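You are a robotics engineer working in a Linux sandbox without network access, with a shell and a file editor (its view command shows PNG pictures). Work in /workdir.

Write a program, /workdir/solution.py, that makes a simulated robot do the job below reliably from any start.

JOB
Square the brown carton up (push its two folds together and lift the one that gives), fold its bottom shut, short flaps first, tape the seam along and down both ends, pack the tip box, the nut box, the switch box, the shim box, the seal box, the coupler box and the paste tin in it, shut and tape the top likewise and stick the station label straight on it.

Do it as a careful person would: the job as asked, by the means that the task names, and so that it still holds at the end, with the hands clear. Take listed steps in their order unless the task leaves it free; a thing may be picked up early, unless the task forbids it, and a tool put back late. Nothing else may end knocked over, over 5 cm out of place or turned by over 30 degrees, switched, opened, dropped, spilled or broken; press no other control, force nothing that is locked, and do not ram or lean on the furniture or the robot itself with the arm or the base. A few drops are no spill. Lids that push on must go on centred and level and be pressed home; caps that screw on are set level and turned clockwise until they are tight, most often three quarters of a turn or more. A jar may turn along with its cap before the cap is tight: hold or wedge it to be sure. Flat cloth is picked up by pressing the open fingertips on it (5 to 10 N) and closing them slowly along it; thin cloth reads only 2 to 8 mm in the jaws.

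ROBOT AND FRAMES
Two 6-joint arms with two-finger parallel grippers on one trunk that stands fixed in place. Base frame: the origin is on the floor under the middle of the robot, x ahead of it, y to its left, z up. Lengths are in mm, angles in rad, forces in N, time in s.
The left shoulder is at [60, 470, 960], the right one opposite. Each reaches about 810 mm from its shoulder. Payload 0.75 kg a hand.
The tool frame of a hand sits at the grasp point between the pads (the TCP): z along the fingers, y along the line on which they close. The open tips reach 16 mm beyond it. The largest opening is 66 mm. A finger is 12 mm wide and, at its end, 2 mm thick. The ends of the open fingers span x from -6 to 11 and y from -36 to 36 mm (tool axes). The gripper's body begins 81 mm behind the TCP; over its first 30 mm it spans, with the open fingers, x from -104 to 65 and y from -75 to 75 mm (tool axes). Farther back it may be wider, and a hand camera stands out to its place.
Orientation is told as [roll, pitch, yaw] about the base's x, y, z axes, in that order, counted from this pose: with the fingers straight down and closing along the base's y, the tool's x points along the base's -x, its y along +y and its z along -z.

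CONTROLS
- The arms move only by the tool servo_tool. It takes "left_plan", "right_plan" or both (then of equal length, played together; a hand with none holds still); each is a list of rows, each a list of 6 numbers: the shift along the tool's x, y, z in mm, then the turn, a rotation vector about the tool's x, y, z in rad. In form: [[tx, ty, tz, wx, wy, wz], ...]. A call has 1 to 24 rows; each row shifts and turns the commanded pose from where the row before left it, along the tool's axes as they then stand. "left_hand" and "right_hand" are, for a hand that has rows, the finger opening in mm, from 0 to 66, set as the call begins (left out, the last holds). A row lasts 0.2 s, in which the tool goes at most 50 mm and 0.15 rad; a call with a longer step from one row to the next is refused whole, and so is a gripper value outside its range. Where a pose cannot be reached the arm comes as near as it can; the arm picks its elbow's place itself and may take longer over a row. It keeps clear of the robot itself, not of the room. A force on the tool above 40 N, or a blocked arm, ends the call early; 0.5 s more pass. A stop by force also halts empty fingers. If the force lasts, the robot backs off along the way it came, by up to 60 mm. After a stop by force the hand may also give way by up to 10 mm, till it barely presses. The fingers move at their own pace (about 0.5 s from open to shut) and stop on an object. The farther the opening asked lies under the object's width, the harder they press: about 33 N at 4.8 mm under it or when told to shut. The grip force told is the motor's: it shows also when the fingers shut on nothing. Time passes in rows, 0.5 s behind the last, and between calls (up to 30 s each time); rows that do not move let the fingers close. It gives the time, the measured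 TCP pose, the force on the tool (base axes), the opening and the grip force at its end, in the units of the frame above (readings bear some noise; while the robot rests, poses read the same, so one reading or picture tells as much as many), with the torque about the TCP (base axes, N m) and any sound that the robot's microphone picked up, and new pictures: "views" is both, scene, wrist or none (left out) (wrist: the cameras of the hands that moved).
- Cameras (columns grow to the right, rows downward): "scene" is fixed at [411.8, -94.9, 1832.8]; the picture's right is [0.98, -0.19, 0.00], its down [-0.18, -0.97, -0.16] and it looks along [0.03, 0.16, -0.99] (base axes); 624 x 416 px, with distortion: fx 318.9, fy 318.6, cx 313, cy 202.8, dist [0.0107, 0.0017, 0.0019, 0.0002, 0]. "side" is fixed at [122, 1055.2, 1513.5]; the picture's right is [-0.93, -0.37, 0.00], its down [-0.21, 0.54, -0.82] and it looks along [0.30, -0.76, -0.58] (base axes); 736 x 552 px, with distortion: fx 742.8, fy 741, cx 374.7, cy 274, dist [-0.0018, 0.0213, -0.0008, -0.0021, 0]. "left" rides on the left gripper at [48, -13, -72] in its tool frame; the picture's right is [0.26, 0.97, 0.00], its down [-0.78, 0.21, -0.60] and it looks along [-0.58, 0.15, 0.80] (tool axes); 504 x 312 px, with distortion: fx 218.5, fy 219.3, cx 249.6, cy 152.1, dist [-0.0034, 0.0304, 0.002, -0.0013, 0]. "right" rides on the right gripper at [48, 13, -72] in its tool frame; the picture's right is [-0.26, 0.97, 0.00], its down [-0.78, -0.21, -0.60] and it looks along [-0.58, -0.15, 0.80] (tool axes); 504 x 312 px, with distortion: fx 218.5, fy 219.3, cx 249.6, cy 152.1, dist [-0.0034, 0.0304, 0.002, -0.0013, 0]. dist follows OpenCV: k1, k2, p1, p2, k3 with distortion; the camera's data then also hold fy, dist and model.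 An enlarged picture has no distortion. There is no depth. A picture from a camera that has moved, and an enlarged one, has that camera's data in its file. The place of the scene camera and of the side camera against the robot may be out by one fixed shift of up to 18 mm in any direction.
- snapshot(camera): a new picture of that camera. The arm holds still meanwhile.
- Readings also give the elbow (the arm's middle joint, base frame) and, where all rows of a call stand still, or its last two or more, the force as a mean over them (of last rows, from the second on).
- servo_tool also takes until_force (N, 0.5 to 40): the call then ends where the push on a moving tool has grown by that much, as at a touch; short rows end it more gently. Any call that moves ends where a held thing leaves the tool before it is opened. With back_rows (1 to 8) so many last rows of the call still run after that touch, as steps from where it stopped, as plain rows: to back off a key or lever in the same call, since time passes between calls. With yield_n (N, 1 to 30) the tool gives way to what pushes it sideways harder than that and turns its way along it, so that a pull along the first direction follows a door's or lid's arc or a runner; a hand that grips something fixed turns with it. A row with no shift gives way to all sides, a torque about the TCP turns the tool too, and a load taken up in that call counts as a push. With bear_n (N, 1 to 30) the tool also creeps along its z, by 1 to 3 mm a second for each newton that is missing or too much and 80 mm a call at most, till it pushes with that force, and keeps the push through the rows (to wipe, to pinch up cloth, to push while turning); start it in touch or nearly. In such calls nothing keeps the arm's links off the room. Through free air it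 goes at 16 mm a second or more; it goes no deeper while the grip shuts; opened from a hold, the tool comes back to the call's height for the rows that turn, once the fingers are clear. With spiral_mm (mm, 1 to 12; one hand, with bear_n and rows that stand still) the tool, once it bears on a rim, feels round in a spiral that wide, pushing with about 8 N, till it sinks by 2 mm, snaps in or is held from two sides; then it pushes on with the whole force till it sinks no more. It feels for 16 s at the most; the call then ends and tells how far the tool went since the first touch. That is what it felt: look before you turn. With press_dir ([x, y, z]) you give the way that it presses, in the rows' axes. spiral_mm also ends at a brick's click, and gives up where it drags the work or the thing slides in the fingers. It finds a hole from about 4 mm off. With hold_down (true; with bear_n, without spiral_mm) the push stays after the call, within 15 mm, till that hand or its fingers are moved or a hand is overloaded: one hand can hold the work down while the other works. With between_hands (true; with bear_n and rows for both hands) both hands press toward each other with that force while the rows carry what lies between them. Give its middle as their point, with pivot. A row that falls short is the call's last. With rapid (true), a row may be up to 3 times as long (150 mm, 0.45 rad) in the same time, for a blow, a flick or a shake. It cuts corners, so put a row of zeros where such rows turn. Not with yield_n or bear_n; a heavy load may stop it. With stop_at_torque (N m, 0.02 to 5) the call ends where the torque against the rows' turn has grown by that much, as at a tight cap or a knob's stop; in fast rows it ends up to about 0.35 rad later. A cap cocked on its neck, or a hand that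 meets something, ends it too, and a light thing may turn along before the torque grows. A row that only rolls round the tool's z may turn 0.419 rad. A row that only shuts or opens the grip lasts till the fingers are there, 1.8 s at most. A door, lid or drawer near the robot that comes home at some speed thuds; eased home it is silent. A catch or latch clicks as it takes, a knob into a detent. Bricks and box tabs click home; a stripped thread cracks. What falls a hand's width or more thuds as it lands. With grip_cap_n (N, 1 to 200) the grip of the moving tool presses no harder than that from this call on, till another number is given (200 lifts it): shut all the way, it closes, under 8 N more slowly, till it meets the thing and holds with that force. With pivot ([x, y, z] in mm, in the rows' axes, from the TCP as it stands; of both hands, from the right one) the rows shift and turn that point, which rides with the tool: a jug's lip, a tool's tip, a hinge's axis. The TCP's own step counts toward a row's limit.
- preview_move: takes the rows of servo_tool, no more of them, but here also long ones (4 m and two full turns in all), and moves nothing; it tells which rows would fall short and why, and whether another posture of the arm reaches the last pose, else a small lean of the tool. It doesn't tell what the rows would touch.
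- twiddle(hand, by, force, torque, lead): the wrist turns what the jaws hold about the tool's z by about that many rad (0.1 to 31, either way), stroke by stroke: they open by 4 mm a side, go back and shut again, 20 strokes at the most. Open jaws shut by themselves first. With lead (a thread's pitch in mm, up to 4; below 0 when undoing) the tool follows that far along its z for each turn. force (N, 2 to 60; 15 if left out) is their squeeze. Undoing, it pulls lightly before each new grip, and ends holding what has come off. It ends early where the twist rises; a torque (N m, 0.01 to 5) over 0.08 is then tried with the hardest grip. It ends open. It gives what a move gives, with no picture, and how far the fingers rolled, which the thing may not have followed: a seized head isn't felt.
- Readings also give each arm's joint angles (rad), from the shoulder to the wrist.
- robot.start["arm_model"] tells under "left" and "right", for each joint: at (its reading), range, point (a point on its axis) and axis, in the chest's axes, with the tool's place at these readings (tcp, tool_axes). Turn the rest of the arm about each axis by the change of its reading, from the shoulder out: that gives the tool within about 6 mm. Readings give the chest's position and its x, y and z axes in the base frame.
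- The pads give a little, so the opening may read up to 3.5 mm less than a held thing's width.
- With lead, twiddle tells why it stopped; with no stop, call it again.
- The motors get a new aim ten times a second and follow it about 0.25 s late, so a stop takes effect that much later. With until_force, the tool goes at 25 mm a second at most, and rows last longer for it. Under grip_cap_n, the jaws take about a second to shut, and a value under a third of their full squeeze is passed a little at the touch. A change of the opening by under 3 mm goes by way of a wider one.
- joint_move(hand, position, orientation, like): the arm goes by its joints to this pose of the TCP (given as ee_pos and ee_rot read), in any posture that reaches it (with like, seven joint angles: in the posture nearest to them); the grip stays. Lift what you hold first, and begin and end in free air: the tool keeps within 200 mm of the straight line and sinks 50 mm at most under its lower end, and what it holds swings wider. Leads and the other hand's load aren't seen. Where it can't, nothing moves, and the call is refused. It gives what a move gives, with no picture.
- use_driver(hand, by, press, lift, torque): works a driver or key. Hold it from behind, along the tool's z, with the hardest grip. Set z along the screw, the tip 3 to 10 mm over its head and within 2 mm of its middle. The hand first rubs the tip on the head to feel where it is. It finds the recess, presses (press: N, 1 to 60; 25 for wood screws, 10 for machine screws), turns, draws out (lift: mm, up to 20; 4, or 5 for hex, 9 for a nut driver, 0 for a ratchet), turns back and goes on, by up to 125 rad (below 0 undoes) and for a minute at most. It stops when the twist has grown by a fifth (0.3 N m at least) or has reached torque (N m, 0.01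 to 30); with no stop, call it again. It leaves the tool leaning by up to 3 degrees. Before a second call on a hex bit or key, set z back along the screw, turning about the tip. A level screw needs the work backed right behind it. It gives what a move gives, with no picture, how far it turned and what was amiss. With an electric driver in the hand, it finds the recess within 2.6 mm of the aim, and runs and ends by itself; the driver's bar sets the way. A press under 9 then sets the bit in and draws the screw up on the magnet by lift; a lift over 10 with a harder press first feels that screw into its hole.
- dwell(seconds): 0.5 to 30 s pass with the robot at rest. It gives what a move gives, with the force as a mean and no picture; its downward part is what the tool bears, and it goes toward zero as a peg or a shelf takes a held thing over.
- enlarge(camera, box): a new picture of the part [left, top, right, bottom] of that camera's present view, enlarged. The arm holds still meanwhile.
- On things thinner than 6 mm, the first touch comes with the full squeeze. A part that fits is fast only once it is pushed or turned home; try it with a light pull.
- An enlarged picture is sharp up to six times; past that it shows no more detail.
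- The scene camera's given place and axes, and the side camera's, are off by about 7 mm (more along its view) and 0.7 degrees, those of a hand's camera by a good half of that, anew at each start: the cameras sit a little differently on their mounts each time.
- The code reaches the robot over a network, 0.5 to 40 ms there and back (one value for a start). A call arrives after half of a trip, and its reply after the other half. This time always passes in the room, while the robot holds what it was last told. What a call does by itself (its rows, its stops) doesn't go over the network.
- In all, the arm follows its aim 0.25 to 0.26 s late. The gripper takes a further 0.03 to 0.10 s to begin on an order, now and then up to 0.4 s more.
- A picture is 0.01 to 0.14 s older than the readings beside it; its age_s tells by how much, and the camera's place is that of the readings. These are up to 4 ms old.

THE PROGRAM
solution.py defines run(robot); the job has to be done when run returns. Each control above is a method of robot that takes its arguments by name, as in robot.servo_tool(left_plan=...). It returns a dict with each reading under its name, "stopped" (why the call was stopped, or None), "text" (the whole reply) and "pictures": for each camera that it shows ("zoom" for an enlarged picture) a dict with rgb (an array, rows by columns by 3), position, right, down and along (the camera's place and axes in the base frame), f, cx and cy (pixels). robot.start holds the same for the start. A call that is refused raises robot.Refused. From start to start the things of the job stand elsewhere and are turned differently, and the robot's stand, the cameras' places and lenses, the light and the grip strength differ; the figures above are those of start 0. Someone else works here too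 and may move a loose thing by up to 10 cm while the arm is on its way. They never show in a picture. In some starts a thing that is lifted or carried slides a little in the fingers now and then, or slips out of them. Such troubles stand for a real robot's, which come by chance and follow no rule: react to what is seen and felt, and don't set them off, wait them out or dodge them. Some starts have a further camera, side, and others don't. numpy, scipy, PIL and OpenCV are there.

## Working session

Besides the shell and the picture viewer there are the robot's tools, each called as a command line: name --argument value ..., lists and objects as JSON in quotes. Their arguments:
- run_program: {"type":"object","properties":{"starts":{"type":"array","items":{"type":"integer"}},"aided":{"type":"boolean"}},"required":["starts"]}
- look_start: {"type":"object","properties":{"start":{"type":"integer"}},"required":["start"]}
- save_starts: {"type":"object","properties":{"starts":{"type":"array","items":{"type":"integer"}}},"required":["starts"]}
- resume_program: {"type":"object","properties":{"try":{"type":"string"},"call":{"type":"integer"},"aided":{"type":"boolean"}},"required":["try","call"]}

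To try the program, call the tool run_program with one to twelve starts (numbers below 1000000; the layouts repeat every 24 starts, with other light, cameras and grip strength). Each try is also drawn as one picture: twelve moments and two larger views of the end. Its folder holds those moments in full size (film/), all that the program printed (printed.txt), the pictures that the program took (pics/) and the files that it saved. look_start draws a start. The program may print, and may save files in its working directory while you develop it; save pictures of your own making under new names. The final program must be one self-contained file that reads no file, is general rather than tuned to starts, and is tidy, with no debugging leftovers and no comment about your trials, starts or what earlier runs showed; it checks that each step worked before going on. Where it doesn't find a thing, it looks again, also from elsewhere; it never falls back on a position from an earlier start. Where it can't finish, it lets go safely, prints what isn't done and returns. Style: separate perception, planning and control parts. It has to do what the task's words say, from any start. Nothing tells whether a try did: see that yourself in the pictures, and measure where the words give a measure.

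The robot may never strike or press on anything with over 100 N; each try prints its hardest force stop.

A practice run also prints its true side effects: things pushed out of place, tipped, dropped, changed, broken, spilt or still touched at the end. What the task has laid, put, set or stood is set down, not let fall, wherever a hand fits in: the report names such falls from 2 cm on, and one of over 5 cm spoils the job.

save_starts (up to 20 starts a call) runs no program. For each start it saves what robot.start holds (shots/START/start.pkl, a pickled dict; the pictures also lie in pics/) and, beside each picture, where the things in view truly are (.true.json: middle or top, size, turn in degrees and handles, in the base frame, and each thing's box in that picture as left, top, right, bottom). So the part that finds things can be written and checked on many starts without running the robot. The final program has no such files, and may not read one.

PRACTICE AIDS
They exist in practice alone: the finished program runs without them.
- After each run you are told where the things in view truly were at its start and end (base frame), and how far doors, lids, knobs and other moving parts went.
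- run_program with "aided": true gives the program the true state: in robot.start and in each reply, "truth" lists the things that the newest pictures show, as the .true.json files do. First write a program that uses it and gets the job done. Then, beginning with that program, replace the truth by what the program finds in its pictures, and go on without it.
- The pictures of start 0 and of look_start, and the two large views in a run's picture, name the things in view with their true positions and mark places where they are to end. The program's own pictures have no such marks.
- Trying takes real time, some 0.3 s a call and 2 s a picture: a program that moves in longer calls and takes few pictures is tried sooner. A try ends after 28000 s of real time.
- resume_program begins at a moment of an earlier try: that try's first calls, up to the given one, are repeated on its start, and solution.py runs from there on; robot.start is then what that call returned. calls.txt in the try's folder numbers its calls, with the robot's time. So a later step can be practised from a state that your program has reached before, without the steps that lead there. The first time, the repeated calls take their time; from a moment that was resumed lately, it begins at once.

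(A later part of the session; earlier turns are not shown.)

View /workdir/tmp/a.png

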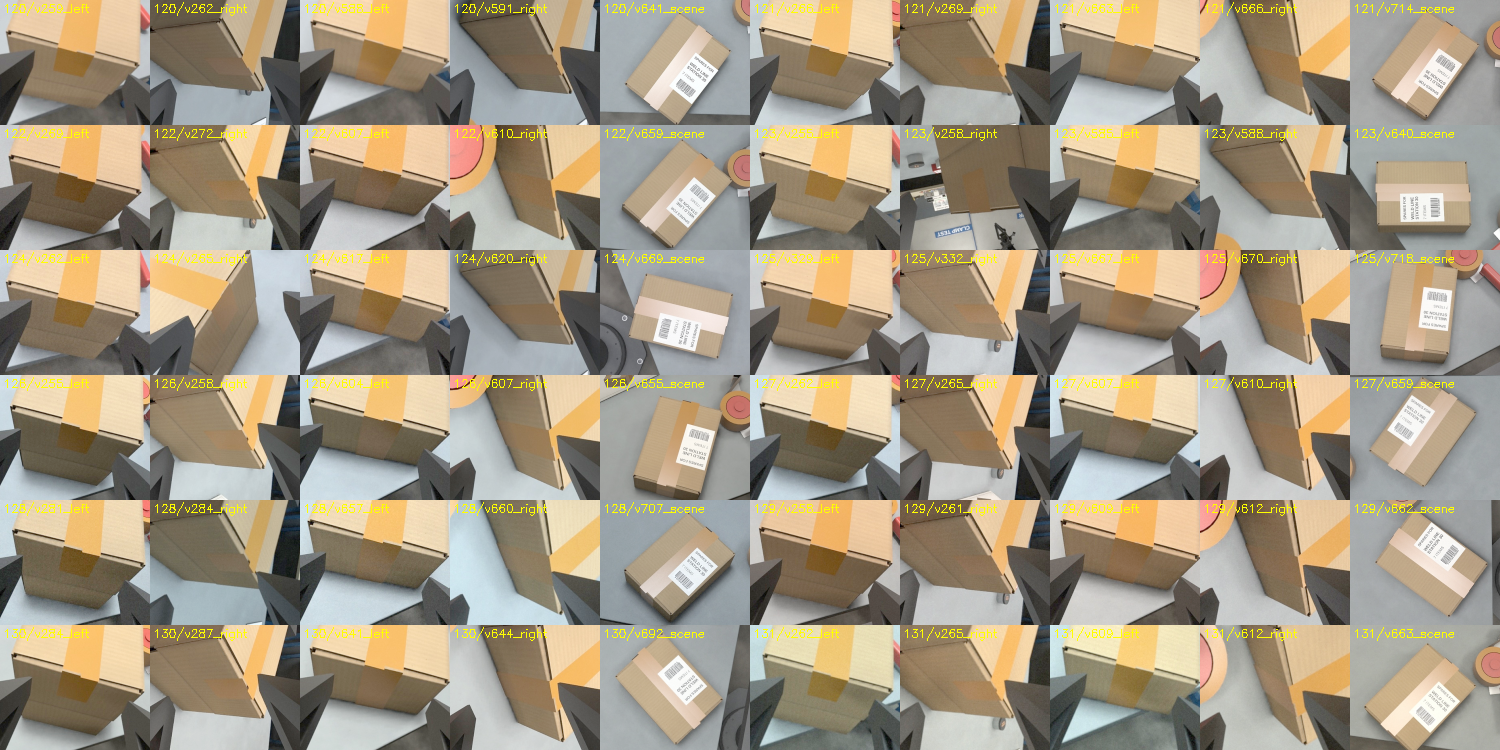

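```bash
cd /workdir && cat mk; ./mk final && wc solution.py && cp solution.py tmp/final_A.py
```

```text
#!/usr/bin/env python3
# mk [last=N] [retry] [eN.py] [runs/X:step ...] | mk final
import sys,pickle,base64,zlib
src=''.join(open(f'src/{f}.py').read() for f in('geo','ctl','things','see','plan','job'))
if 'final' not in sys.argv:
    S={};last=None;ex=''
    for a in sys.argv[1:]:
        if a.startswith('last='): last=int(a[5:])
        elif a.endswith('.py'): ex=open('dev/'+a).read()
        elif ':' in a:
            r,k=a.split(':'); key,i,n,b=pickle.load(open(f'{r}/state{k}.pkl','rb')); S[key]=(i,n,base64.b64encode(zlib.compress(b)).decode()); print(r,'call',n)
    src+=''.join(open(f'dev/{f}.py').read() for f in('dbg','truth','main'))+ex+f'\nSTATES={S!r}\nLAST={last}\nRETRY={"retry" in sys.argv}\n'
open('solution.py','w').write(src)
  2183  12567 104640 solution.py
```

run_program --starts '[144,145,146,147,148,149,150,151,152,153,154,155]'

```text
start 144: the program ran to its end; ended at 982 s after 594 calls; force stops 0; side effects: none; picture: runs/085_start144/film.png
truly, at the start (base frame, mm): brown carton middle [417.0, 128.0, 742.0], turned -85.0 degrees; tip box middle [384.0, 328.0, 756.0], turned -64.0 degrees; brown carton inside top [372.0, 125.0, 828.0], turned -85.0 degrees; nut box middle [384.0, 428.0, 758.0], turned -70.0 degrees; switch box middle [450.0, 334.0, 754.0], turned -89.0 degrees; shim box middle [479.0, 428.0, 751.0], turned -85.0 degrees; seal box middle [545.0, 310.0, 755.0], turned -95.0 degrees; coupler box middle [551.0, 404.0, 755.0], turned -109.0 degrees; paste tin middle [641.0, 255.0, 757.0], turned -64.0 degrees; station label middle [633.0, -436.0, 815.0], turned -86.0 degrees; brown carton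 back bottom flap middle [337.0, -49.0, 752.0], turned to 0.0 degrees (shut 90.0, open 0.0); brown carton right bottom flap middle [344.0, -84.0, 745.0], turned to -0.0 degrees (shut 90.0, open 0.0); brown carton front bottom flap middle [323.0, 120.0, 742.0], turned to 0.0 degrees (shut 90.0, open 0.0); brown carton left bottom flap middle [324.0, 156.0, 749.0], turned to 0.0 degrees (shut 90.0, open 0.0); brown carton back wall middle [431.0, -41.0, 752.0], turned to 178.0 degrees (shut 90.0, open 0.0); brown carton right wall middle [434.0, -76.0, 745.0], turned to 2.0 degrees (shut 90.0, open 0.0)
truly, at the end (base frame, mm): brown carton middle [496.0, 12.0, 792.0], turned -34.0 degrees; tip box middle [411.0, 17.0, 763.0], turned 141.0 degrees; brown carton inside top [448.0, -60.0, 748.0], turned -34.0 degrees; nut box middle [378.0, -31.0, 765.0], turned 147.0 degrees; switch box middle [415.0, -107.0, 759.0], turned 147.0 degrees; shim box middle [486.0, -13.0, 754.0], turned 145.0 degrees; seal box middle [484.0, -137.0, 762.0], turned -33.0 degrees; coupler box middle [450.0, -59.0, 758.0], turned -33.0 degrees; paste tin middle [522.0, -83.0, 764.0], turned -39.0 degrees; station label middle [422.0, -101.0, 845.0], turned -125.0 degrees
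truly, parts that move: brown carton back bottom flap turns from 90 (shut) to 0 (open) degrees: 0 at the start, 0 to 90.3 on the way, 90 at the end; brown carton right bottom flap turns from 90 (shut) to 0 (open) degrees: -0 at the start, -0 to 122.2 on the way, 89.8 at the end; brown carton front bottom flap turns from 90 (shut) to 0 (open) degrees: 0 at the start, 0 to 90.3 on the way, 90 at the end; brown carton left bottom flap turns from 90 (shut) to 0 (open) degrees: 0 at the start, 0 to 126 on the way, 89.7 at the end; brown carton back wall turns from 90 (shut) to 0 (open) degrees: 178 at the start, 45 to 178 on the way, 90 at the end; brown carton right wall turns from 90 (shut) to 0 (open) degrees: 2 at the start, 2 to 135 on the way, 90 at the end; brown carton left wall turns from 90 (shut) to 0 (open) degrees: 2 at the start, 2 to 135 on the way, 90 at the end; brown carton left top flap turns from 90 (shut) to 0 (open) degrees: 0 at the start, 0 to 129.2 on the way, 90 at the end
The carton is packed, taped and labelled.

start 145: the program ran to its end; ended at 1060 s after 653 calls; force stops 0; side effects: none; picture: runs/085_start145/film.png
truly, at the start (base frame, mm): brown carton middle [452.0, 100.0, 742.0], turned -91.0 degrees; tip box middle [288.0, 334.0, 756.0], turned -100.0 degrees; brown carton inside top [407.0, 100.0, 828.0], turned -91.0 degrees; nut box middle [279.0, 430.0, 758.0], turned -86.0 degrees; switch box middle [383.0, 351.0, 754.0], turned -70.0 degrees; shim box middle [388.0, 443.0, 751.0], turned -87.0 degrees; seal box middle [487.0, 292.0, 755.0], turned -53.0 degrees; coupler box middle [464.0, 432.0, 755.0], turned -69.0 degrees; paste tin middle [563.0, 382.0, 757.0], turned -63.0 degrees; station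 label middle [332.0, -458.0, 815.0], turned -126.0 degrees; brown carton back bottom flap middle [356.0, -69.0, 752.0], turned to 0.0 degrees (shut 90.0, open 0.0); brown carton front bottom flap middle [358.0, 101.0, 742.0], turned to 0.0 degrees (shut 90.0, open 0.0); brown carton left bottom flap middle [362.0, 136.0, 749.0], turned to 0.0 degrees (shut 90.0, open 0.0); brown carton right bottom flap middle [359.0, -104.0, 745.0], turned to -0.0 degrees (shut 90.0, open 0.0); brown carton back wall middle [450.0, -70.0, 752.0], turned to 178.0 degrees (shut 90.0, open 0.0); brown carton left wall middle [452.0, 135.0, 749.0], turned to 2.0 degrees (shut 90.0, open 0.0)
truly, at the end (base frame, mm): brown carton middle [449.0, 14.0, 792.0], turned -39.0 degrees; tip box middle [369.0, 28.0, 763.0], turned 142.0 degrees; brown carton inside top [395.0, -54.0, 748.0], turned -39.0 degrees; nut box middle [327.0, -17.0, 765.0], turned 141.0 degrees; switch box middle [365.0, -95.0, 759.0], turned 143.0 degrees; shim box middle [436.0, -13.0, 754.0], turned 141.0 degrees; seal box middle [430.0, -143.0, 762.0], turned -33.0 degrees; coupler box middle [399.0, -54.0, 758.0], turned 141.0 degrees; paste tin middle [471.0, -83.0, 764.0], turned -12.0 degrees; station label middle [371.0, -87.0, 845.0], turned 50.0 degrees; label feeder middle [353.0, -473.0, 777.0], turned -126.0 degrees; red tape gun middle [429.0, -292.0, 769.0], turned -9.0 degrees
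truly, parts that move: brown carton back bottom flap turns from 90 (shut) to 0 (open) degrees: 0 at the start, 0 to 90.3 on the way, 90 at the end; brown carton front bottom flap turns from 90 (shut) to 0 (open) degrees: 0 at the start, 0 to 90.3 on the way, 90 at the end; brown carton left bottom flap turns from 90 (shut) to 0 (open) degrees: 0 at the start, 0 to 127.1 on the way, 89.7 at the end; brown carton right bottom flap turns from 90 (shut) to 0 (open) degrees: -0 at the start, -0 to 123.5 on the way, 89.7 at the end; brown carton back wall turns from 90 (shut) to 0 (open) degrees: 178 at the start, 45 to 178 on the way, 91.8 at the end; brown carton left wall turns from 90 (shut) to 0 (open) degrees: 2 at the start, 2 to 135 on the way, 88.2 at the end; brown carton left top flap turns from 90 (shut) to 0 (open) degrees: 0 at the start, 0 to 127.5 on the way, 90 at the end; brown carton front top flap turns from 90 (shut) to 0 (open) degrees: 0 at the start, 0 to 90.3 on the way, 90.2 at the end
While putting the tape gun back: a move ended early (stopped in row 6 (right hand): the held thing left the tool; the commanded pose is now the measured one)
While packing the tip box: the jaws have missed the tip box
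While packing the coupler box: the left hand has lost what it held
While packing the coupler box: a move ended early (stopped in row 1 (left hand): the held thing left the tool; the commanded pose is now the measured one)
The carton is packed, taped and labelled.

start 146: the program ran to its end; ended at 1035 s after 621 calls; force stops 0; side effects: none; picture: runs/085_start146/film.png
truly, at the start (base frame, mm): brown carton middle [379.0, 104.0, 742.0], turned -77.0 degrees; tip box middle [273.0, 320.0, 756.0], turned -83.0 degrees; brown carton inside top [336.0, 94.0, 828.0], turned -77.0 degrees; nut box middle [281.0, 404.0, 758.0], turned -92.0 degrees; switch box middle [383.0, 299.0, 754.0], turned -83.0 degrees; shim box middle [359.0, 402.0, 751.0], turned -85.0 degrees; seal box middle [475.0, 344.0, 755.0], turned -87.0 degrees; coupler box middle [474.0, 448.0, 755.0], turned -100.0 degrees; paste tin middle [554.0, 298.0, 757.0], turned -118.0 degrees; station label middle [495.0, -450.0, 815.0], turned -77.0 degrees; brown carton front bottom flap middle [288.0, 83.0, 742.0], turned to 0.0 degrees (shut 90.0, open 0.0); brown carton left bottom flap middle [284.0, 118.0, 749.0], turned to 0.0 degrees (shut 90.0, open 0.0); brown carton back bottom flap middle [325.0, -83.0, 752.0], turned to 0.0 degrees (shut 90.0, open 0.0); brown carton left wall middle [372.0, 138.0, 749.0], turned to 2.0 degrees (shut 90.0, open 0.0); brown carton back wall middle [416.0, -62.0, 752.0], turned to 178.0 degrees (shut 90.0, open 0.0); brown carton front top flap middle [471.0, 124.0, 742.0], turned to 0.0 degrees (shut 90.0, open 0.0)
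truly, at the end (base frame, mm): brown carton middle [437.0, 29.0, 792.0], turned -32.0 degrees; tip box middle [357.0, 37.0, 763.0], turned 148.0 degrees; brown carton inside top [392.0, -45.0, 748.0], turned -32.0 degrees; nut box middle [323.0, -21.0, 765.0], turned 147.0 degrees; switch box middle [367.0, -90.0, 761.0], turned 150.0 degrees; shim box middle [424.0, 0.0, 754.0], turned 145.0 degrees; seal box middle [437.0, -130.0, 762.0], turned -27.0 degrees; coupler box middle [394.0, -45.0, 758.0], turned -32.0 degrees; paste tin middle [472.0, -61.0, 764.0], turned -59.0 degrees; station label middle [375.0, -84.0, 845.0], turned -122.0 degrees; label feeder middle [521.0, -444.0, 777.0], turned -77.0 degrees
truly, parts that move: brown carton front bottom flap turns from 90 (shut) to 0 (open) degrees: 0 at the start, 0 to 90.3 on the way, 90 at the end; brown carton left bottom flap turns from 90 (shut) to 0 (open) degrees: 0 at the start, 0 to 124.2 on the way, 89.7 at the end; brown carton back bottom flap turns from 90 (shut) to 0 (open) degrees: 0 at the start, 0 to 90.3 on the way, 90 at the end; brown carton left wall turns from 90 (shut) to 0 (open) degrees: 2 at the start, 2 to 135 on the way, 88.4 at the end; brown carton back wall turns from 90 (shut) to 0 (open) degrees: 178 at the start, 45 to 178 on the way, 91.6 at the end; brown carton front top flap turns from 90 (shut) to 0 (open) degrees: 0 at the start, 0 to 90.3 on the way, 90.2 at the end; brown carton left top flap turns from 90 (shut) to 0 (open) degrees: 0 at the start, 0 to 124.4 on the way, 90 at the end; brown carton back top flap turns from 90 (shut) to 0 (open) degrees: 0 at the start, 0 to 90.3 on the way, 90.1 at the end
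While packing the shim box: the jaws have missed the shim box
The carton is packed, taped and labelled.

start 147: the program ran to its end; ended at 979 s after 588 calls; force stops 0; side effects: none; picture: runs/085_start147/film.png
truly, at the start (base frame, mm): brown carton middle [423.0, 117.0, 742.0], turned -82.0 degrees; tip box middle [386.0, 308.0, 756.0], turned -97.0 degrees; brown carton inside top [379.0, 111.0, 828.0], turned -82.0 degrees; nut box middle [398.0, 410.0, 758.0], turned -94.0 degrees; switch box middle [475.0, 322.0, 754.0], turned -90.0 degrees; shim box middle [487.0, 418.0, 751.0], turned -65.0 degrees; seal box middle [560.0, 327.0, 755.0], turned -112.0 degrees; coupler box middle [583.0, 424.0, 755.0], turned -78.0 degrees; paste tin middle [654.0, 222.0, 757.0], turned -94.0 degrees; station label middle [403.0, -458.0, 815.0], turned -101.0 degrees; brown carton back bottom flap middle [353.0, -64.0, 752.0], turned to 0.0 degrees (shut 90.0, open 0.0); brown carton front bottom flap middle [330.0, 105.0, 742.0], turned to 0.0 degrees (shut 90.0, open 0.0); brown carton right bottom flap middle [361.0, -98.0, 745.0], turned to -0.0 degrees (shut 90.0, open 0.0); brown carton left bottom flap middle [329.0, 140.0, 749.0], turned to 0.0 degrees (shut 90.0, open 0.0); brown carton back wall middle [446.0, -51.0, 752.0], turned to 178.0 degrees (shut 90.0, open 0.0); brown carton right wall middle [450.0, -86.0, 745.0], turned to 2.0 degrees (shut 90.0, open 0.0)
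truly, at the end (base frame, mm): brown carton middle [488.0, 4.0, 792.0], turned -34.0 degrees; tip box middle [406.0, 13.0, 763.0], turned 146.0 degrees; brown carton inside top [440.0, -67.0, 748.0], turned -34.0 degrees; nut box middle [372.0, -38.0, 765.0], turned 145.0 degrees; switch box middle [412.0, -112.0, 759.0], turned 148.0 degrees; shim box middle [477.0, -24.0, 754.0], turned 147.0 degrees; seal box middle [482.0, -154.0, 762.0], turned -30.0 degrees; coupler box middle [443.0, -68.0, 760.0], turned 145.0 degrees; paste tin middle [515.0, -90.0, 764.0], turned -97.0 degrees; station label middle [423.0, -104.0, 845.0], turned 57.0 degrees; label feeder middle [429.0, -463.0, 777.0], turned -101.0 degrees
truly, parts that move: brown carton back bottom flap turns from 90 (shut) to 0 (open) degrees: 0 at the start, 0 to 90.3 on the way, 90 at the end; brown carton front bottom flap turns from 90 (shut) to 0 (open) degrees: 0 at the start, 0 to 90.3 on the way, 90 at the end; brown carton right bottom flap turns from 90 (shut) to 0 (open) degrees: -0 at the start, -0 to 123.9 on the way, 89.7 at the end; brown carton left bottom flap turns from 90 (shut) to 0 (open) degrees: 0 at the start, 0 to 123.3 on the way, 89.8 at the end; brown carton back wall turns from 90 (shut) to 0 (open) degrees: 178 at the start, 45 to 178 on the way, 91.7 at the end; brown carton right wall turns from 90 (shut) to 0 (open) degrees: 2 at the start, 2 to 135 on the way, 88.3 at the end; brown carton left wall turns from 90 (shut) to 0 (open) degrees: 2 at the start, 2 to 135 on the way, 88.3 at the end; brown carton left top flap turns from 90 (shut) to 0 (open) degrees: 0 at the start, 0 to 123.4 on the way, 90 at the end
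The carton is packed, taped and labelled.

start 148: the program ran to its end; ended at 1152 s after 791 calls; force stops 0; side effects: none; picture: runs/085_start148/film.png
truly, at the start (base frame, mm): brown carton middle [437.0, 98.0, 742.0], turned -87.0 degrees; tip box middle [391.0, 321.0, 756.0], turned -92.0 degrees; brown carton inside top [392.0, 96.0, 828.0], turned -87.0 degrees; nut box middle [405.0, 417.0, 758.0], turned -105.0 degrees; switch box middle [465.0, 306.0, 754.0], turned -100.0 degrees; shim box middle [476.0, 424.0, 751.0], turned -87.0 degrees; seal box middle [558.0, 285.0, 755.0], turned -78.0 degrees; coupler box middle [555.0, 400.0, 755.0], turned -61.0 degrees; paste tin middle [650.0, 223.0, 757.0], turned -118.0 degrees; station label middle [416.0, -462.0, 815.0], turned -77.0 degrees; brown carton back bottom flap middle [353.0, -77.0, 752.0], turned to 0.0 degrees (shut 90.0, open 0.0); brown carton front bottom flap middle [343.0, 93.0, 742.0], turned to 0.0 degrees (shut 90.0, open 0.0); brown carton left bottom flap middle [345.0, 128.0, 749.0], turned to 0.0 degrees (shut 90.0, open 0.0); brown carton back wall middle [446.0, -72.0, 752.0], turned to 178.0 degrees (shut 90.0, open 0.0); brown carton left wall middle [435.0, 133.0, 749.0], turned to 2.0 degrees (shut 90.0, open 0.0); brown carton back top flap middle [540.0, -66.0, 752.0], turned to 0.0 degrees (shut 90.0, open 0.0)
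truly, at the end (base frame, mm): brown carton middle [494.0, 10.0, 792.0], turned -35.0 degrees; tip box middle [411.0, 19.0, 763.0], turned 143.0 degrees; brown carton inside top [444.0, -61.0, 748.0], turned -35.0 degrees; nut box middle [372.0, -30.0, 765.0], turned -34.0 degrees; switch box middle [414.0, -103.0, 759.0], turned -32.0 degrees; shim box middle [481.0, -19.0, 754.0], turned 143.0 degrees; seal box middle [482.0, -143.0, 762.0], turned -33.0 degrees; coupler box middle [446.0, -59.0, 760.0], turned 146.0 degrees; paste tin middle [518.0, -89.0, 764.0], turned -123.0 degrees; station label middle [426.0, -98.0, 845.0], turned -126.0 degrees; label feeder middle [441.0, -456.0, 777.0], turned -77.0 degrees
truly, parts that move: brown carton back bottom flap turns from 90 (shut) to 0 (open) degrees: 0 at the start, 0 to 90.3 on the way, 90 at the end; brown carton front bottom flap turns from 90 (shut) to 0 (open) degrees: 0 at the start, 0 to 90.3 on the way, 90 at the end; brown carton left bottom flap turns from 90 (shut) to 0 (open) degrees: 0 at the start, 0 to 124.4 on the way, 89.7 at the end; brown carton back wall turns from 90 (shut) to 0 (open) degrees: 178 at the start, 45 to 178 on the way, 91.7 at the end; brown carton left wall turns from 90 (shut) to 0 (open) degrees: 2 at the start, 2 to 135 on the way, 88.3 at the end; brown carton back top flap turns from 90 (shut) to 0 (open) degrees: 0 at the start, 0 to 90.3 on the way, 90.1 at the end; brown carton left top flap turns from 90 (shut) to 0 (open) degrees: 0 at the start, 0 to 125.1 on the way, 90 at the end; brown carton front top flap turns from 90 (shut) to 0 (open) degrees: 0 at the start, -0.4 to 90.3 on the way, 90.2 at the end
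While finding the things: the paste tin is not to be seen
While finding the things: the paste tin is not to be seen
While finding the things: the paste tin is not to be seen
While finding the things: the paste tin is not to be seen
While finding the things: the paste tin is not to be seen
The carton is packed, taped and labelled.

start 149: the program ran to its end; ended at 1015 s after 609 calls; force stops 0; side effects: none; picture: runs/085_start149/film.png
truly, at the start (base frame, mm): brown carton middle [354.0, 113.0, 742.0], turned -69.0 degrees; tip box middle [288.0, 299.0, 756.0], turned -112.0 degrees; brown carton inside top [312.0, 97.0, 828.0], turned -69.0 degrees; nut box middle [286.0, 423.0, 758.0], turned -112.0 degrees; switch box middle [375.0, 305.0, 754.0], turned -68.0 degrees; shim box middle [398.0, 400.0, 751.0], turned -88.0 degrees; seal box middle [469.0, 326.0, 755.0], turned -81.0 degrees; coupler box middle [494.0, 426.0, 755.0], turned -119.0 degrees; paste tin middle [551.0, 310.0, 757.0], turned -92.0 degrees; station label middle [328.0, -451.0, 815.0], turned -120.0 degrees; brown carton back wall middle [414.0, -46.0, 752.0], turned to 178.0 degrees (shut 90.0, open 0.0); brown carton back bottom flap middle [327.0, -80.0, 752.0], turned to 0.0 degrees (shut 90.0, open 0.0); brown carton right wall middle [427.0, -79.0, 745.0], turned to 2.0 degrees (shut 90.0, open 0.0); brown carton right bottom flap middle [343.0, -111.0, 745.0], turned to -0.0 degrees (shut 90.0, open 0.0); brown carton front bottom flap middle [266.0, 79.0, 742.0], turned to 0.0 degrees (shut 90.0, open 0.0); brown carton back top flap middle [502.0, -12.0, 752.0], turned to 0.0 degrees (shut 90.0, open 0.0)
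truly, at the end (base frame, mm): brown carton middle [446.0, 27.0, 792.0], turned -31.0 degrees; tip box middle [362.0, 33.0, 763.0], turned -31.0 degrees; nut box middle [330.0, -21.0, 765.0], turned -31.0 degrees; switch box middle [374.0, -99.0, 759.0], turned 153.0 degrees; shim box middle [434.0, -5.0, 754.0], turned 150.0 degrees; seal box middle [445.0, -131.0, 762.0], turned -28.0 degrees; coupler box middle [403.0, -50.0, 760.0], turned -32.0 degrees; paste tin middle [482.0, -66.0, 764.0], turned -1.0 degrees; station label middle [375.0, -81.0, 845.0], turned 60.0 degrees; label feeder middle [351.0, -464.0, 777.0], turned -120.0 degrees
truly, parts that move: brown carton back wall turns from 90 (shut) to 0 (open) degrees: 178 at the start, 45 to 178 on the way, 91.7 at the end; brown carton back bottom flap turns from 90 (shut) to 0 (open) degrees: 0 at the start, -0.2 to 90.3 on the way, 90 at the end; brown carton right wall turns from 90 (shut) to 0 (open) degrees: 2 at the start, 2 to 135 on the way, 88.3 at the end; brown carton right bottom flap turns from 90 (shut) to 0 (open) degrees: -0 at the start, -0 to 125.4 on the way, 89.7 at the end; brown carton front bottom flap turns from 90 (shut) to 0 (open) degrees: 0 at the start, 0 to 90.3 on the way, 90 at the end; brown carton back top flap turns from 90 (shut) to 0 (open) degrees: 0 at the start, -0.1 to 90.3 on the way, 90.1 at the end; brown carton left top flap turns from 90 (shut) to 0 (open) degrees: 0 at the start, 0 to 122.8 on the way, 89.9 at the end; brown carton front top flap turns from 90 (shut) to 0 (open) degrees: 0 at the start, 0 to 90.3 on the way, 90.2 at the end
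The carton is packed, taped and labelled.

start 150: the program ran to its end; ended at 1052 s after 617 calls; force stops 0; side effects: none; picture: runs/085_start150/film.png
truly, at the start (base frame, mm): brown carton middle [416.0, 124.0, 742.0], turned -96.0 degrees; tip box middle [300.0, 326.0, 756.0], turned -60.0 degrees; brown carton inside top [372.0, 129.0, 828.0], turned -96.0 degrees; nut box middle [308.0, 440.0, 758.0], turned -101.0 degrees; switch box middle [378.0, 305.0, 754.0], turned -92.0 degrees; shim box middle [381.0, 391.0, 751.0], turned -81.0 degrees; seal box middle [456.0, 305.0, 755.0], turned -77.0 degrees; coupler box middle [453.0, 412.0, 755.0], turned -76.0 degrees; paste tin middle [540.0, 364.0, 757.0], turned -106.0 degrees; station label middle [334.0, -469.0, 815.0], turned -114.0 degrees; brown carton back bottom flap middle [305.0, -35.0, 752.0], turned to 0.0 degrees (shut 90.0, open 0.0); brown carton right bottom flap middle [305.0, -70.0, 745.0], turned to -0.0 degrees (shut 90.0, open 0.0); brown carton back wall middle [398.0, -45.0, 752.0], turned to 178.0 degrees (shut 90.0, open 0.0); brown carton front bottom flap middle [323.0, 134.0, 742.0], turned to 0.0 degrees (shut 90.0, open 0.0); brown carton left bottom flap middle [331.0, 169.0, 749.0], turned to 0.0 degrees (shut 90.0, open 0.0); brown carton right wall middle [394.0, -80.0, 745.0], turned to 2.0 degrees (shut 90.0, open 0.0)
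truly, at the end (base frame, mm): brown carton middle [445.0, 17.0, 792.0], turned -37.0 degrees; tip box middle [363.0, 29.0, 763.0], turned 137.0 degrees; brown carton inside top [393.0, -52.0, 748.0], turned -37.0 degrees; nut box middle [324.0, -17.0, 765.0], turned -38.0 degrees; switch box middle [362.0, -94.0, 759.0], turned 145.0 degrees; shim box middle [430.0, -8.0, 754.0], turned 141.0 degrees; seal box middle [426.0, -135.0, 762.0], turned -35.0 degrees; coupler box middle [396.0, -51.0, 760.0], turned 143.0 degrees; paste tin middle [466.0, -75.0, 764.0], turned -22.0 degrees; station label middle [372.0, -93.0, 845.0], turned 53.0 degrees; label feeder middle [358.0, -480.0, 777.0], turned -114.0 degrees; red tape gun middle [434.0, -279.0, 769.0], turned 4.0 degrees
truly, parts that move: brown carton back bottom flap turns from 90 (shut) to 0 (open) degrees: 0 at the start, -0.1 to 90.3 on the way, 90 at the end; brown carton right bottom flap turns from 90 (shut) to 0 (open) degrees: -0 at the start, -0 to 123.2 on the way, 89.7 at the end; brown carton back wall turns from 90 (shut) to 0 (open) degrees: 178 at the start, 45 to 178 on the way, 91.6 at the end; brown carton front bottom flap turns from 90 (shut) to 0 (open) degrees: 0 at the start, -0.2 to 90.3 on the way, 90 at the end; brown carton left bottom flap turns from 90 (shut) to 0 (open) degrees: 0 at the start, 0 to 125.6 on the way, 89.8 at the end; brown carton right wall turns from 90 (shut) to 0 (open) degrees: 2 at the start, 2 to 135 on the way, 88.4 at the end; brown carton back top flap turns from 90 (shut) to 0 (open) degrees: 0 at the start, 0 to 90.3 on the way, 90.1 at the end; brown carton left wall turns from 90 (shut) to 0 (open) degrees: 2 at the start, 2 to 135 on the way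, 88.4 at the end
The carton is packed, taped and labelled.

start 151: the program ran to its end; ended at 1094 s after 656 calls; force stops 0; side effects: none; picture: runs/085_start151/film.png
truly, at the start (base frame, mm): brown carton middle [343.0, 112.0, 742.0], turned -76.0 degrees; tip box middle [295.0, 316.0, 756.0], turned -87.0 degrees; brown carton inside top [299.0, 101.0, 828.0], turned -76.0 degrees; nut box middle [309.0, 432.0, 758.0], turned -92.0 degrees; switch box middle [391.0, 309.0, 754.0], turned -102.0 degrees; shim box middle [377.0, 441.0, 751.0], turned -86.0 degrees; seal box middle [482.0, 294.0, 755.0], turned -95.0 degrees; coupler box middle [467.0, 407.0, 755.0], turned -86.0 degrees; paste tin middle [565.0, 326.0, 757.0], turned -58.0 degrees; station label middle [365.0, -486.0, 815.0], turned -106.0 degrees; brown carton front bottom flap middle [252.0, 89.0, 742.0], turned to 0.0 degrees (shut 90.0, open 0.0); brown carton left bottom flap middle [247.0, 124.0, 749.0], turned to 0.0 degrees (shut 90.0, open 0.0); brown carton back bottom flap middle [292.0, -76.0, 752.0], turned to 0.0 degrees (shut 90.0, open 0.0); brown carton left wall middle [334.0, 146.0, 749.0], turned to 2.0 degrees (shut 90.0, open 0.0); brown carton back wall middle [383.0, -53.0, 752.0], turned to 178.0 degrees (shut 90.0, open 0.0); brown carton right bottom flap middle [304.0, -109.0, 745.0], turned to -0.0 degrees (shut 90.0, open 0.0)
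truly, at the end (base frame, mm): brown carton middle [446.0, 15.0, 792.0], turned -36.0 degrees; tip box middle [359.0, 27.0, 763.0], turned 144.0 degrees; brown carton inside top [395.0, -55.0, 748.0], turned -36.0 degrees; nut box middle [325.0, -24.0, 765.0], turned -35.0 degrees; switch box middle [367.0, -96.0, 759.0], turned -35.0 degrees; shim box middle [430.0, -9.0, 754.0], turned 141.0 degrees; seal box middle [436.0, -135.0, 762.0], turned -34.0 degrees; coupler box middle [398.0, -53.0, 760.0], turned 145.0 degrees; paste tin middle [474.0, -78.0, 764.0], turned 0.0 degrees; station label middle [373.0, -88.0, 845.0], turned 55.0 degrees; label feeder middle [391.0, -494.0, 777.0], turned -106.0 degrees; red tape gun middle [447.0, -318.0, 769.0], turned 3.0 degrees
truly, parts that move: brown carton front bottom flap turns from 90 (shut) to 0 (open) degrees: 0 at the start, 0 to 90.3 on the way, 90 at the end; brown carton left bottom flap turns from 90 (shut) to 0 (open) degrees: 0 at the start, 0 to 123.1 on the way, 89.7 at the end; brown carton back bottom flap turns from 90 (shut) to 0 (open) degrees: 0 at the start, -0.3 to 90.3 on the way, 90 at the end; brown carton left wall turns from 90 (shut) to 0 (open) degrees: 2 at the start, 2 to 135 on the way, 88.7 at the end; brown carton back wall turns from 90 (shut) to 0 (open) degrees: 178 at the start, 45 to 178 on the way, 91.3 at the end; brown carton right bottom flap turns from 90 (shut) to 0 (open) degrees: -0 at the start, -0 to 124 on the way, 89.7 at the end; brown carton right wall turns from 90 (shut) to 0 (open) degrees: 2 at the start, 2 to 135 on the way, 88.7 at the end; brown carton left top flap turns from 90 (shut) to 0 (open) degrees: 0 at the start, 0 to 126.1 on the way, 90 at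 the end
While packing the coupler box: a move ended early (stopped (left hand): the held thing left the tool; the commanded pose is now the measured one)
While taping the top: the tape has not taken hold all over the head
The carton is packed, taped and labelled.

start 152: the program ran to its end; ended at 986 s after 605 calls; force stops 0; side effects: none; picture: runs/085_start152/film.png
truly, at the start (base frame, mm): brown carton middle [360.0, 100.0, 742.0], turned -81.0 degrees; tip box middle [292.0, 299.0, 756.0], turned -108.0 degrees; brown carton inside top [316.0, 94.0, 828.0], turned -81.0 degrees; nut box middle [287.0, 401.0, 758.0], turned -80.0 degrees; switch box middle [364.0, 322.0, 754.0], turned -89.0 degrees; shim box middle [359.0, 444.0, 751.0], turned -92.0 degrees; seal box middle [437.0, 293.0, 755.0], turned -64.0 degrees; coupler box middle [424.0, 398.0, 755.0], turned -98.0 degrees; paste tin middle [504.0, 402.0, 757.0], turned -80.0 degrees; station label middle [516.0, -462.0, 815.0], turned -119.0 degrees; brown carton back bottom flap middle [293.0, -82.0, 752.0], turned to 0.0 degrees (shut 90.0, open 0.0); brown carton front bottom flap middle [268.0, 86.0, 742.0], turned to 0.0 degrees (shut 90.0, open 0.0); brown carton left bottom flap middle [266.0, 122.0, 749.0], turned to 0.0 degrees (shut 90.0, open 0.0); brown carton back wall middle [386.0, -67.0, 752.0], turned to 178.0 degrees (shut 90.0, open 0.0); brown carton right bottom flap middle [302.0, -116.0, 745.0], turned to -0.0 degrees (shut 90.0, open 0.0); brown carton left wall middle [355.0, 135.0, 749.0], turned to 2.0 degrees (shut 90.0, open 0.0)
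truly, at the end (base frame, mm): brown carton middle [448.0, 10.0, 792.0], turned -36.0 degrees; tip box middle [365.0, 25.0, 763.0], turned -36.0 degrees; brown carton inside top [396.0, -60.0, 748.0], turned -36.0 degrees; nut box middle [328.0, -24.0, 765.0], turned 145.0 degrees; switch box middle [368.0, -103.0, 759.0], turned -34.0 degrees; shim box middle [436.0, -16.0, 754.0], turned 144.0 degrees; seal box middle [435.0, -145.0, 762.0], turned -30.0 degrees; coupler box middle [400.0, -59.0, 758.0], turned -37.0 degrees; paste tin middle [474.0, -89.0, 764.0], turned 33.0 degrees; station label middle [375.0, -99.0, 845.0], turned -126.0 degrees; label feeder middle [538.0, -474.0, 777.0], turned -119.0 degrees; red tape gun middle [453.0, -312.0, 769.0], turned -5.0 degrees
truly, parts that move: brown carton back bottom flap turns from 90 (shut) to 0 (open) degrees: 0 at the start, 0 to 90.3 on the way, 90 at the end; brown carton front bottom flap turns from 90 (shut) to 0 (open) degrees: 0 at the start, 0 to 90.3 on the way, 90 at the end; brown carton left bottom flap turns from 90 (shut) to 0 (open) degrees: 0 at the start, 0 to 120.4 on the way, 89.7 at the end; brown carton back wall turns from 90 (shut) to 0 (open) degrees: 178 at the start, 45 to 178 on the way, 91.7 at the end; brown carton right bottom flap turns from 90 (shut) to 0 (open) degrees: -0 at the start, -0 to 126.5 on the way, 89.7 at the end; brown carton left wall turns from 90 (shut) to 0 (open) degrees: 2 at the start, 2 to 135 on the way, 88.3 at the end; brown carton back top flap turns from 90 (shut) to 0 (open) degrees: 0 at the start, 0 to 90.3 on the way, 90.1 at the end; brown carton left top flap turns from 90 (shut) to 0 (open) degrees: 0 at the start, 0 to 123.8 on the way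, 90 at the end
While packing the shim box: the jaws have missed the shim box
The carton is packed, taped and labelled.

start 153: the program ran to its end; ended at 1142 s after 726 calls; force stops 0; side effects: spares left is still touched; picture: runs/085_start153/film.png
truly, at the start (base frame, mm): brown carton middle [396.0, 128.0, 742.0], turned -86.0 degrees; tip box middle [299.0, 306.0, 756.0], turned -80.0 degrees; brown carton inside top [352.0, 125.0, 828.0], turned -86.0 degrees; nut box middle [284.0, 444.0, 758.0], turned -80.0 degrees; switch box middle [378.0, 305.0, 754.0], turned -92.0 degrees; shim box middle [373.0, 393.0, 751.0], turned -73.0 degrees; seal box middle [481.0, 328.0, 755.0], turned -109.0 degrees; coupler box middle [501.0, 416.0, 755.0], turned -107.0 degrees; paste tin middle [563.0, 332.0, 757.0], turned -91.0 degrees; station label middle [398.0, -496.0, 815.0], turned -76.0 degrees; brown carton back bottom flap middle [314.0, -48.0, 752.0], turned to 0.0 degrees (shut 90.0, open 0.0); brown carton back wall middle [408.0, -41.0, 752.0], turned to 178.0 degrees (shut 90.0, open 0.0); brown carton right bottom flap middle [321.0, -82.0, 745.0], turned to -0.0 degrees (shut 90.0, open 0.0); brown carton right wall middle [410.0, -77.0, 745.0], turned to 2.0 degrees (shut 90.0, open 0.0); brown carton front bottom flap middle [303.0, 122.0, 742.0], turned to 0.0 degrees (shut 90.0, open 0.0); brown carton back top flap middle [502.0, -35.0, 752.0], turned to 0.0 degrees (shut 90.0, open 0.0)
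truly, at the end (base frame, mm): brown carton middle [354.0, 129.0, 792.0], turned -23.0 degrees; tip box middle [266.0, 121.0, 763.0], turned 159.0 degrees; brown carton inside top [321.0, 49.0, 748.0], turned -23.0 degrees; nut box middle [245.0, 61.0, 765.0], turned 159.0 degrees; switch box middle [298.0, -2.0, 759.0], turned 157.0 degrees; shim box middle [341.0, 102.0, 754.0], turned 154.0 degrees; seal box middle [372.0, -22.0, 762.0], turned -20.0 degrees; coupler box middle [321.0, 50.0, 758.0], turned -22.0 degrees; paste tin middle [397.0, 39.0, 764.0], turned -22.0 degrees; station label middle [398.0, -496.0, 815.0], turned -76.0 degrees; label feeder middle [423.0, -489.0, 777.0], turned -76.0 degrees
truly, parts that move: brown carton back bottom flap turns from 90 (shut) to 0 (open) degrees: 0 at the start, 0 to 90.3 on the way, 90 at the end; brown carton back wall turns from 90 (shut) to 0 (open) degrees: 178 at the start, 45 to 178 on the way, 89.8 at the end; brown carton right bottom flap turns from 90 (shut) to 0 (open) degrees: -0 at the start, -0 to 119.5 on the way, 89.7 at the end; brown carton right wall turns from 90 (shut) to 0 (open) degrees: 2 at the start, 2 to 135 on the way, 90.2 at the end; brown carton front bottom flap turns from 90 (shut) to 0 (open) degrees: 0 at the start, 0 to 90.3 on the way, 90 at the end; brown carton back top flap turns from 90 (shut) to 0 (open) degrees: 0 at the start, 0 to 90.3 on the way, 89.9 at the end; brown carton left bottom flap turns from 90 (shut) to 0 (open) degrees: 0 at the start, 0 to 126.6 on the way, 89.7 at the end; brown carton left wall turns from 90 (shut) to 0 (open) degrees: 2 at the start, 2 to 135 on the way, 90.2 at the end
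While packing the coupler box: the jaws have missed the coupler box
While packing the paste tin: the paste tin was out of sight
While taping the top: the tape has not taken hold all over the first half of the seam
While taping the top: the tape has not taken hold all over the first half of the seam
While taping the top: a move ended early (stopped in row 9 (right hand): the arm was blocked; the commanded pose is now the measured one)
While taping the top: the tape has not taken hold all over the first half of the seam
While taping the top: the tape has not taken hold all over the tail
While taping the top: the tape has not taken hold all over the first half of the seam
While taping the top: the tape has not taken hold all over the first half of the seam
While taping the top: the tape has not taken hold all over the first half of the seam
Not done: taping the top, putting the tape gun back, sticking the label on, pressing the label down, having the label straight

start 154: the program ran to its end; ended at 1039 s after 631 calls; force stops 0; side effects: none; picture: runs/085_start154/film.png
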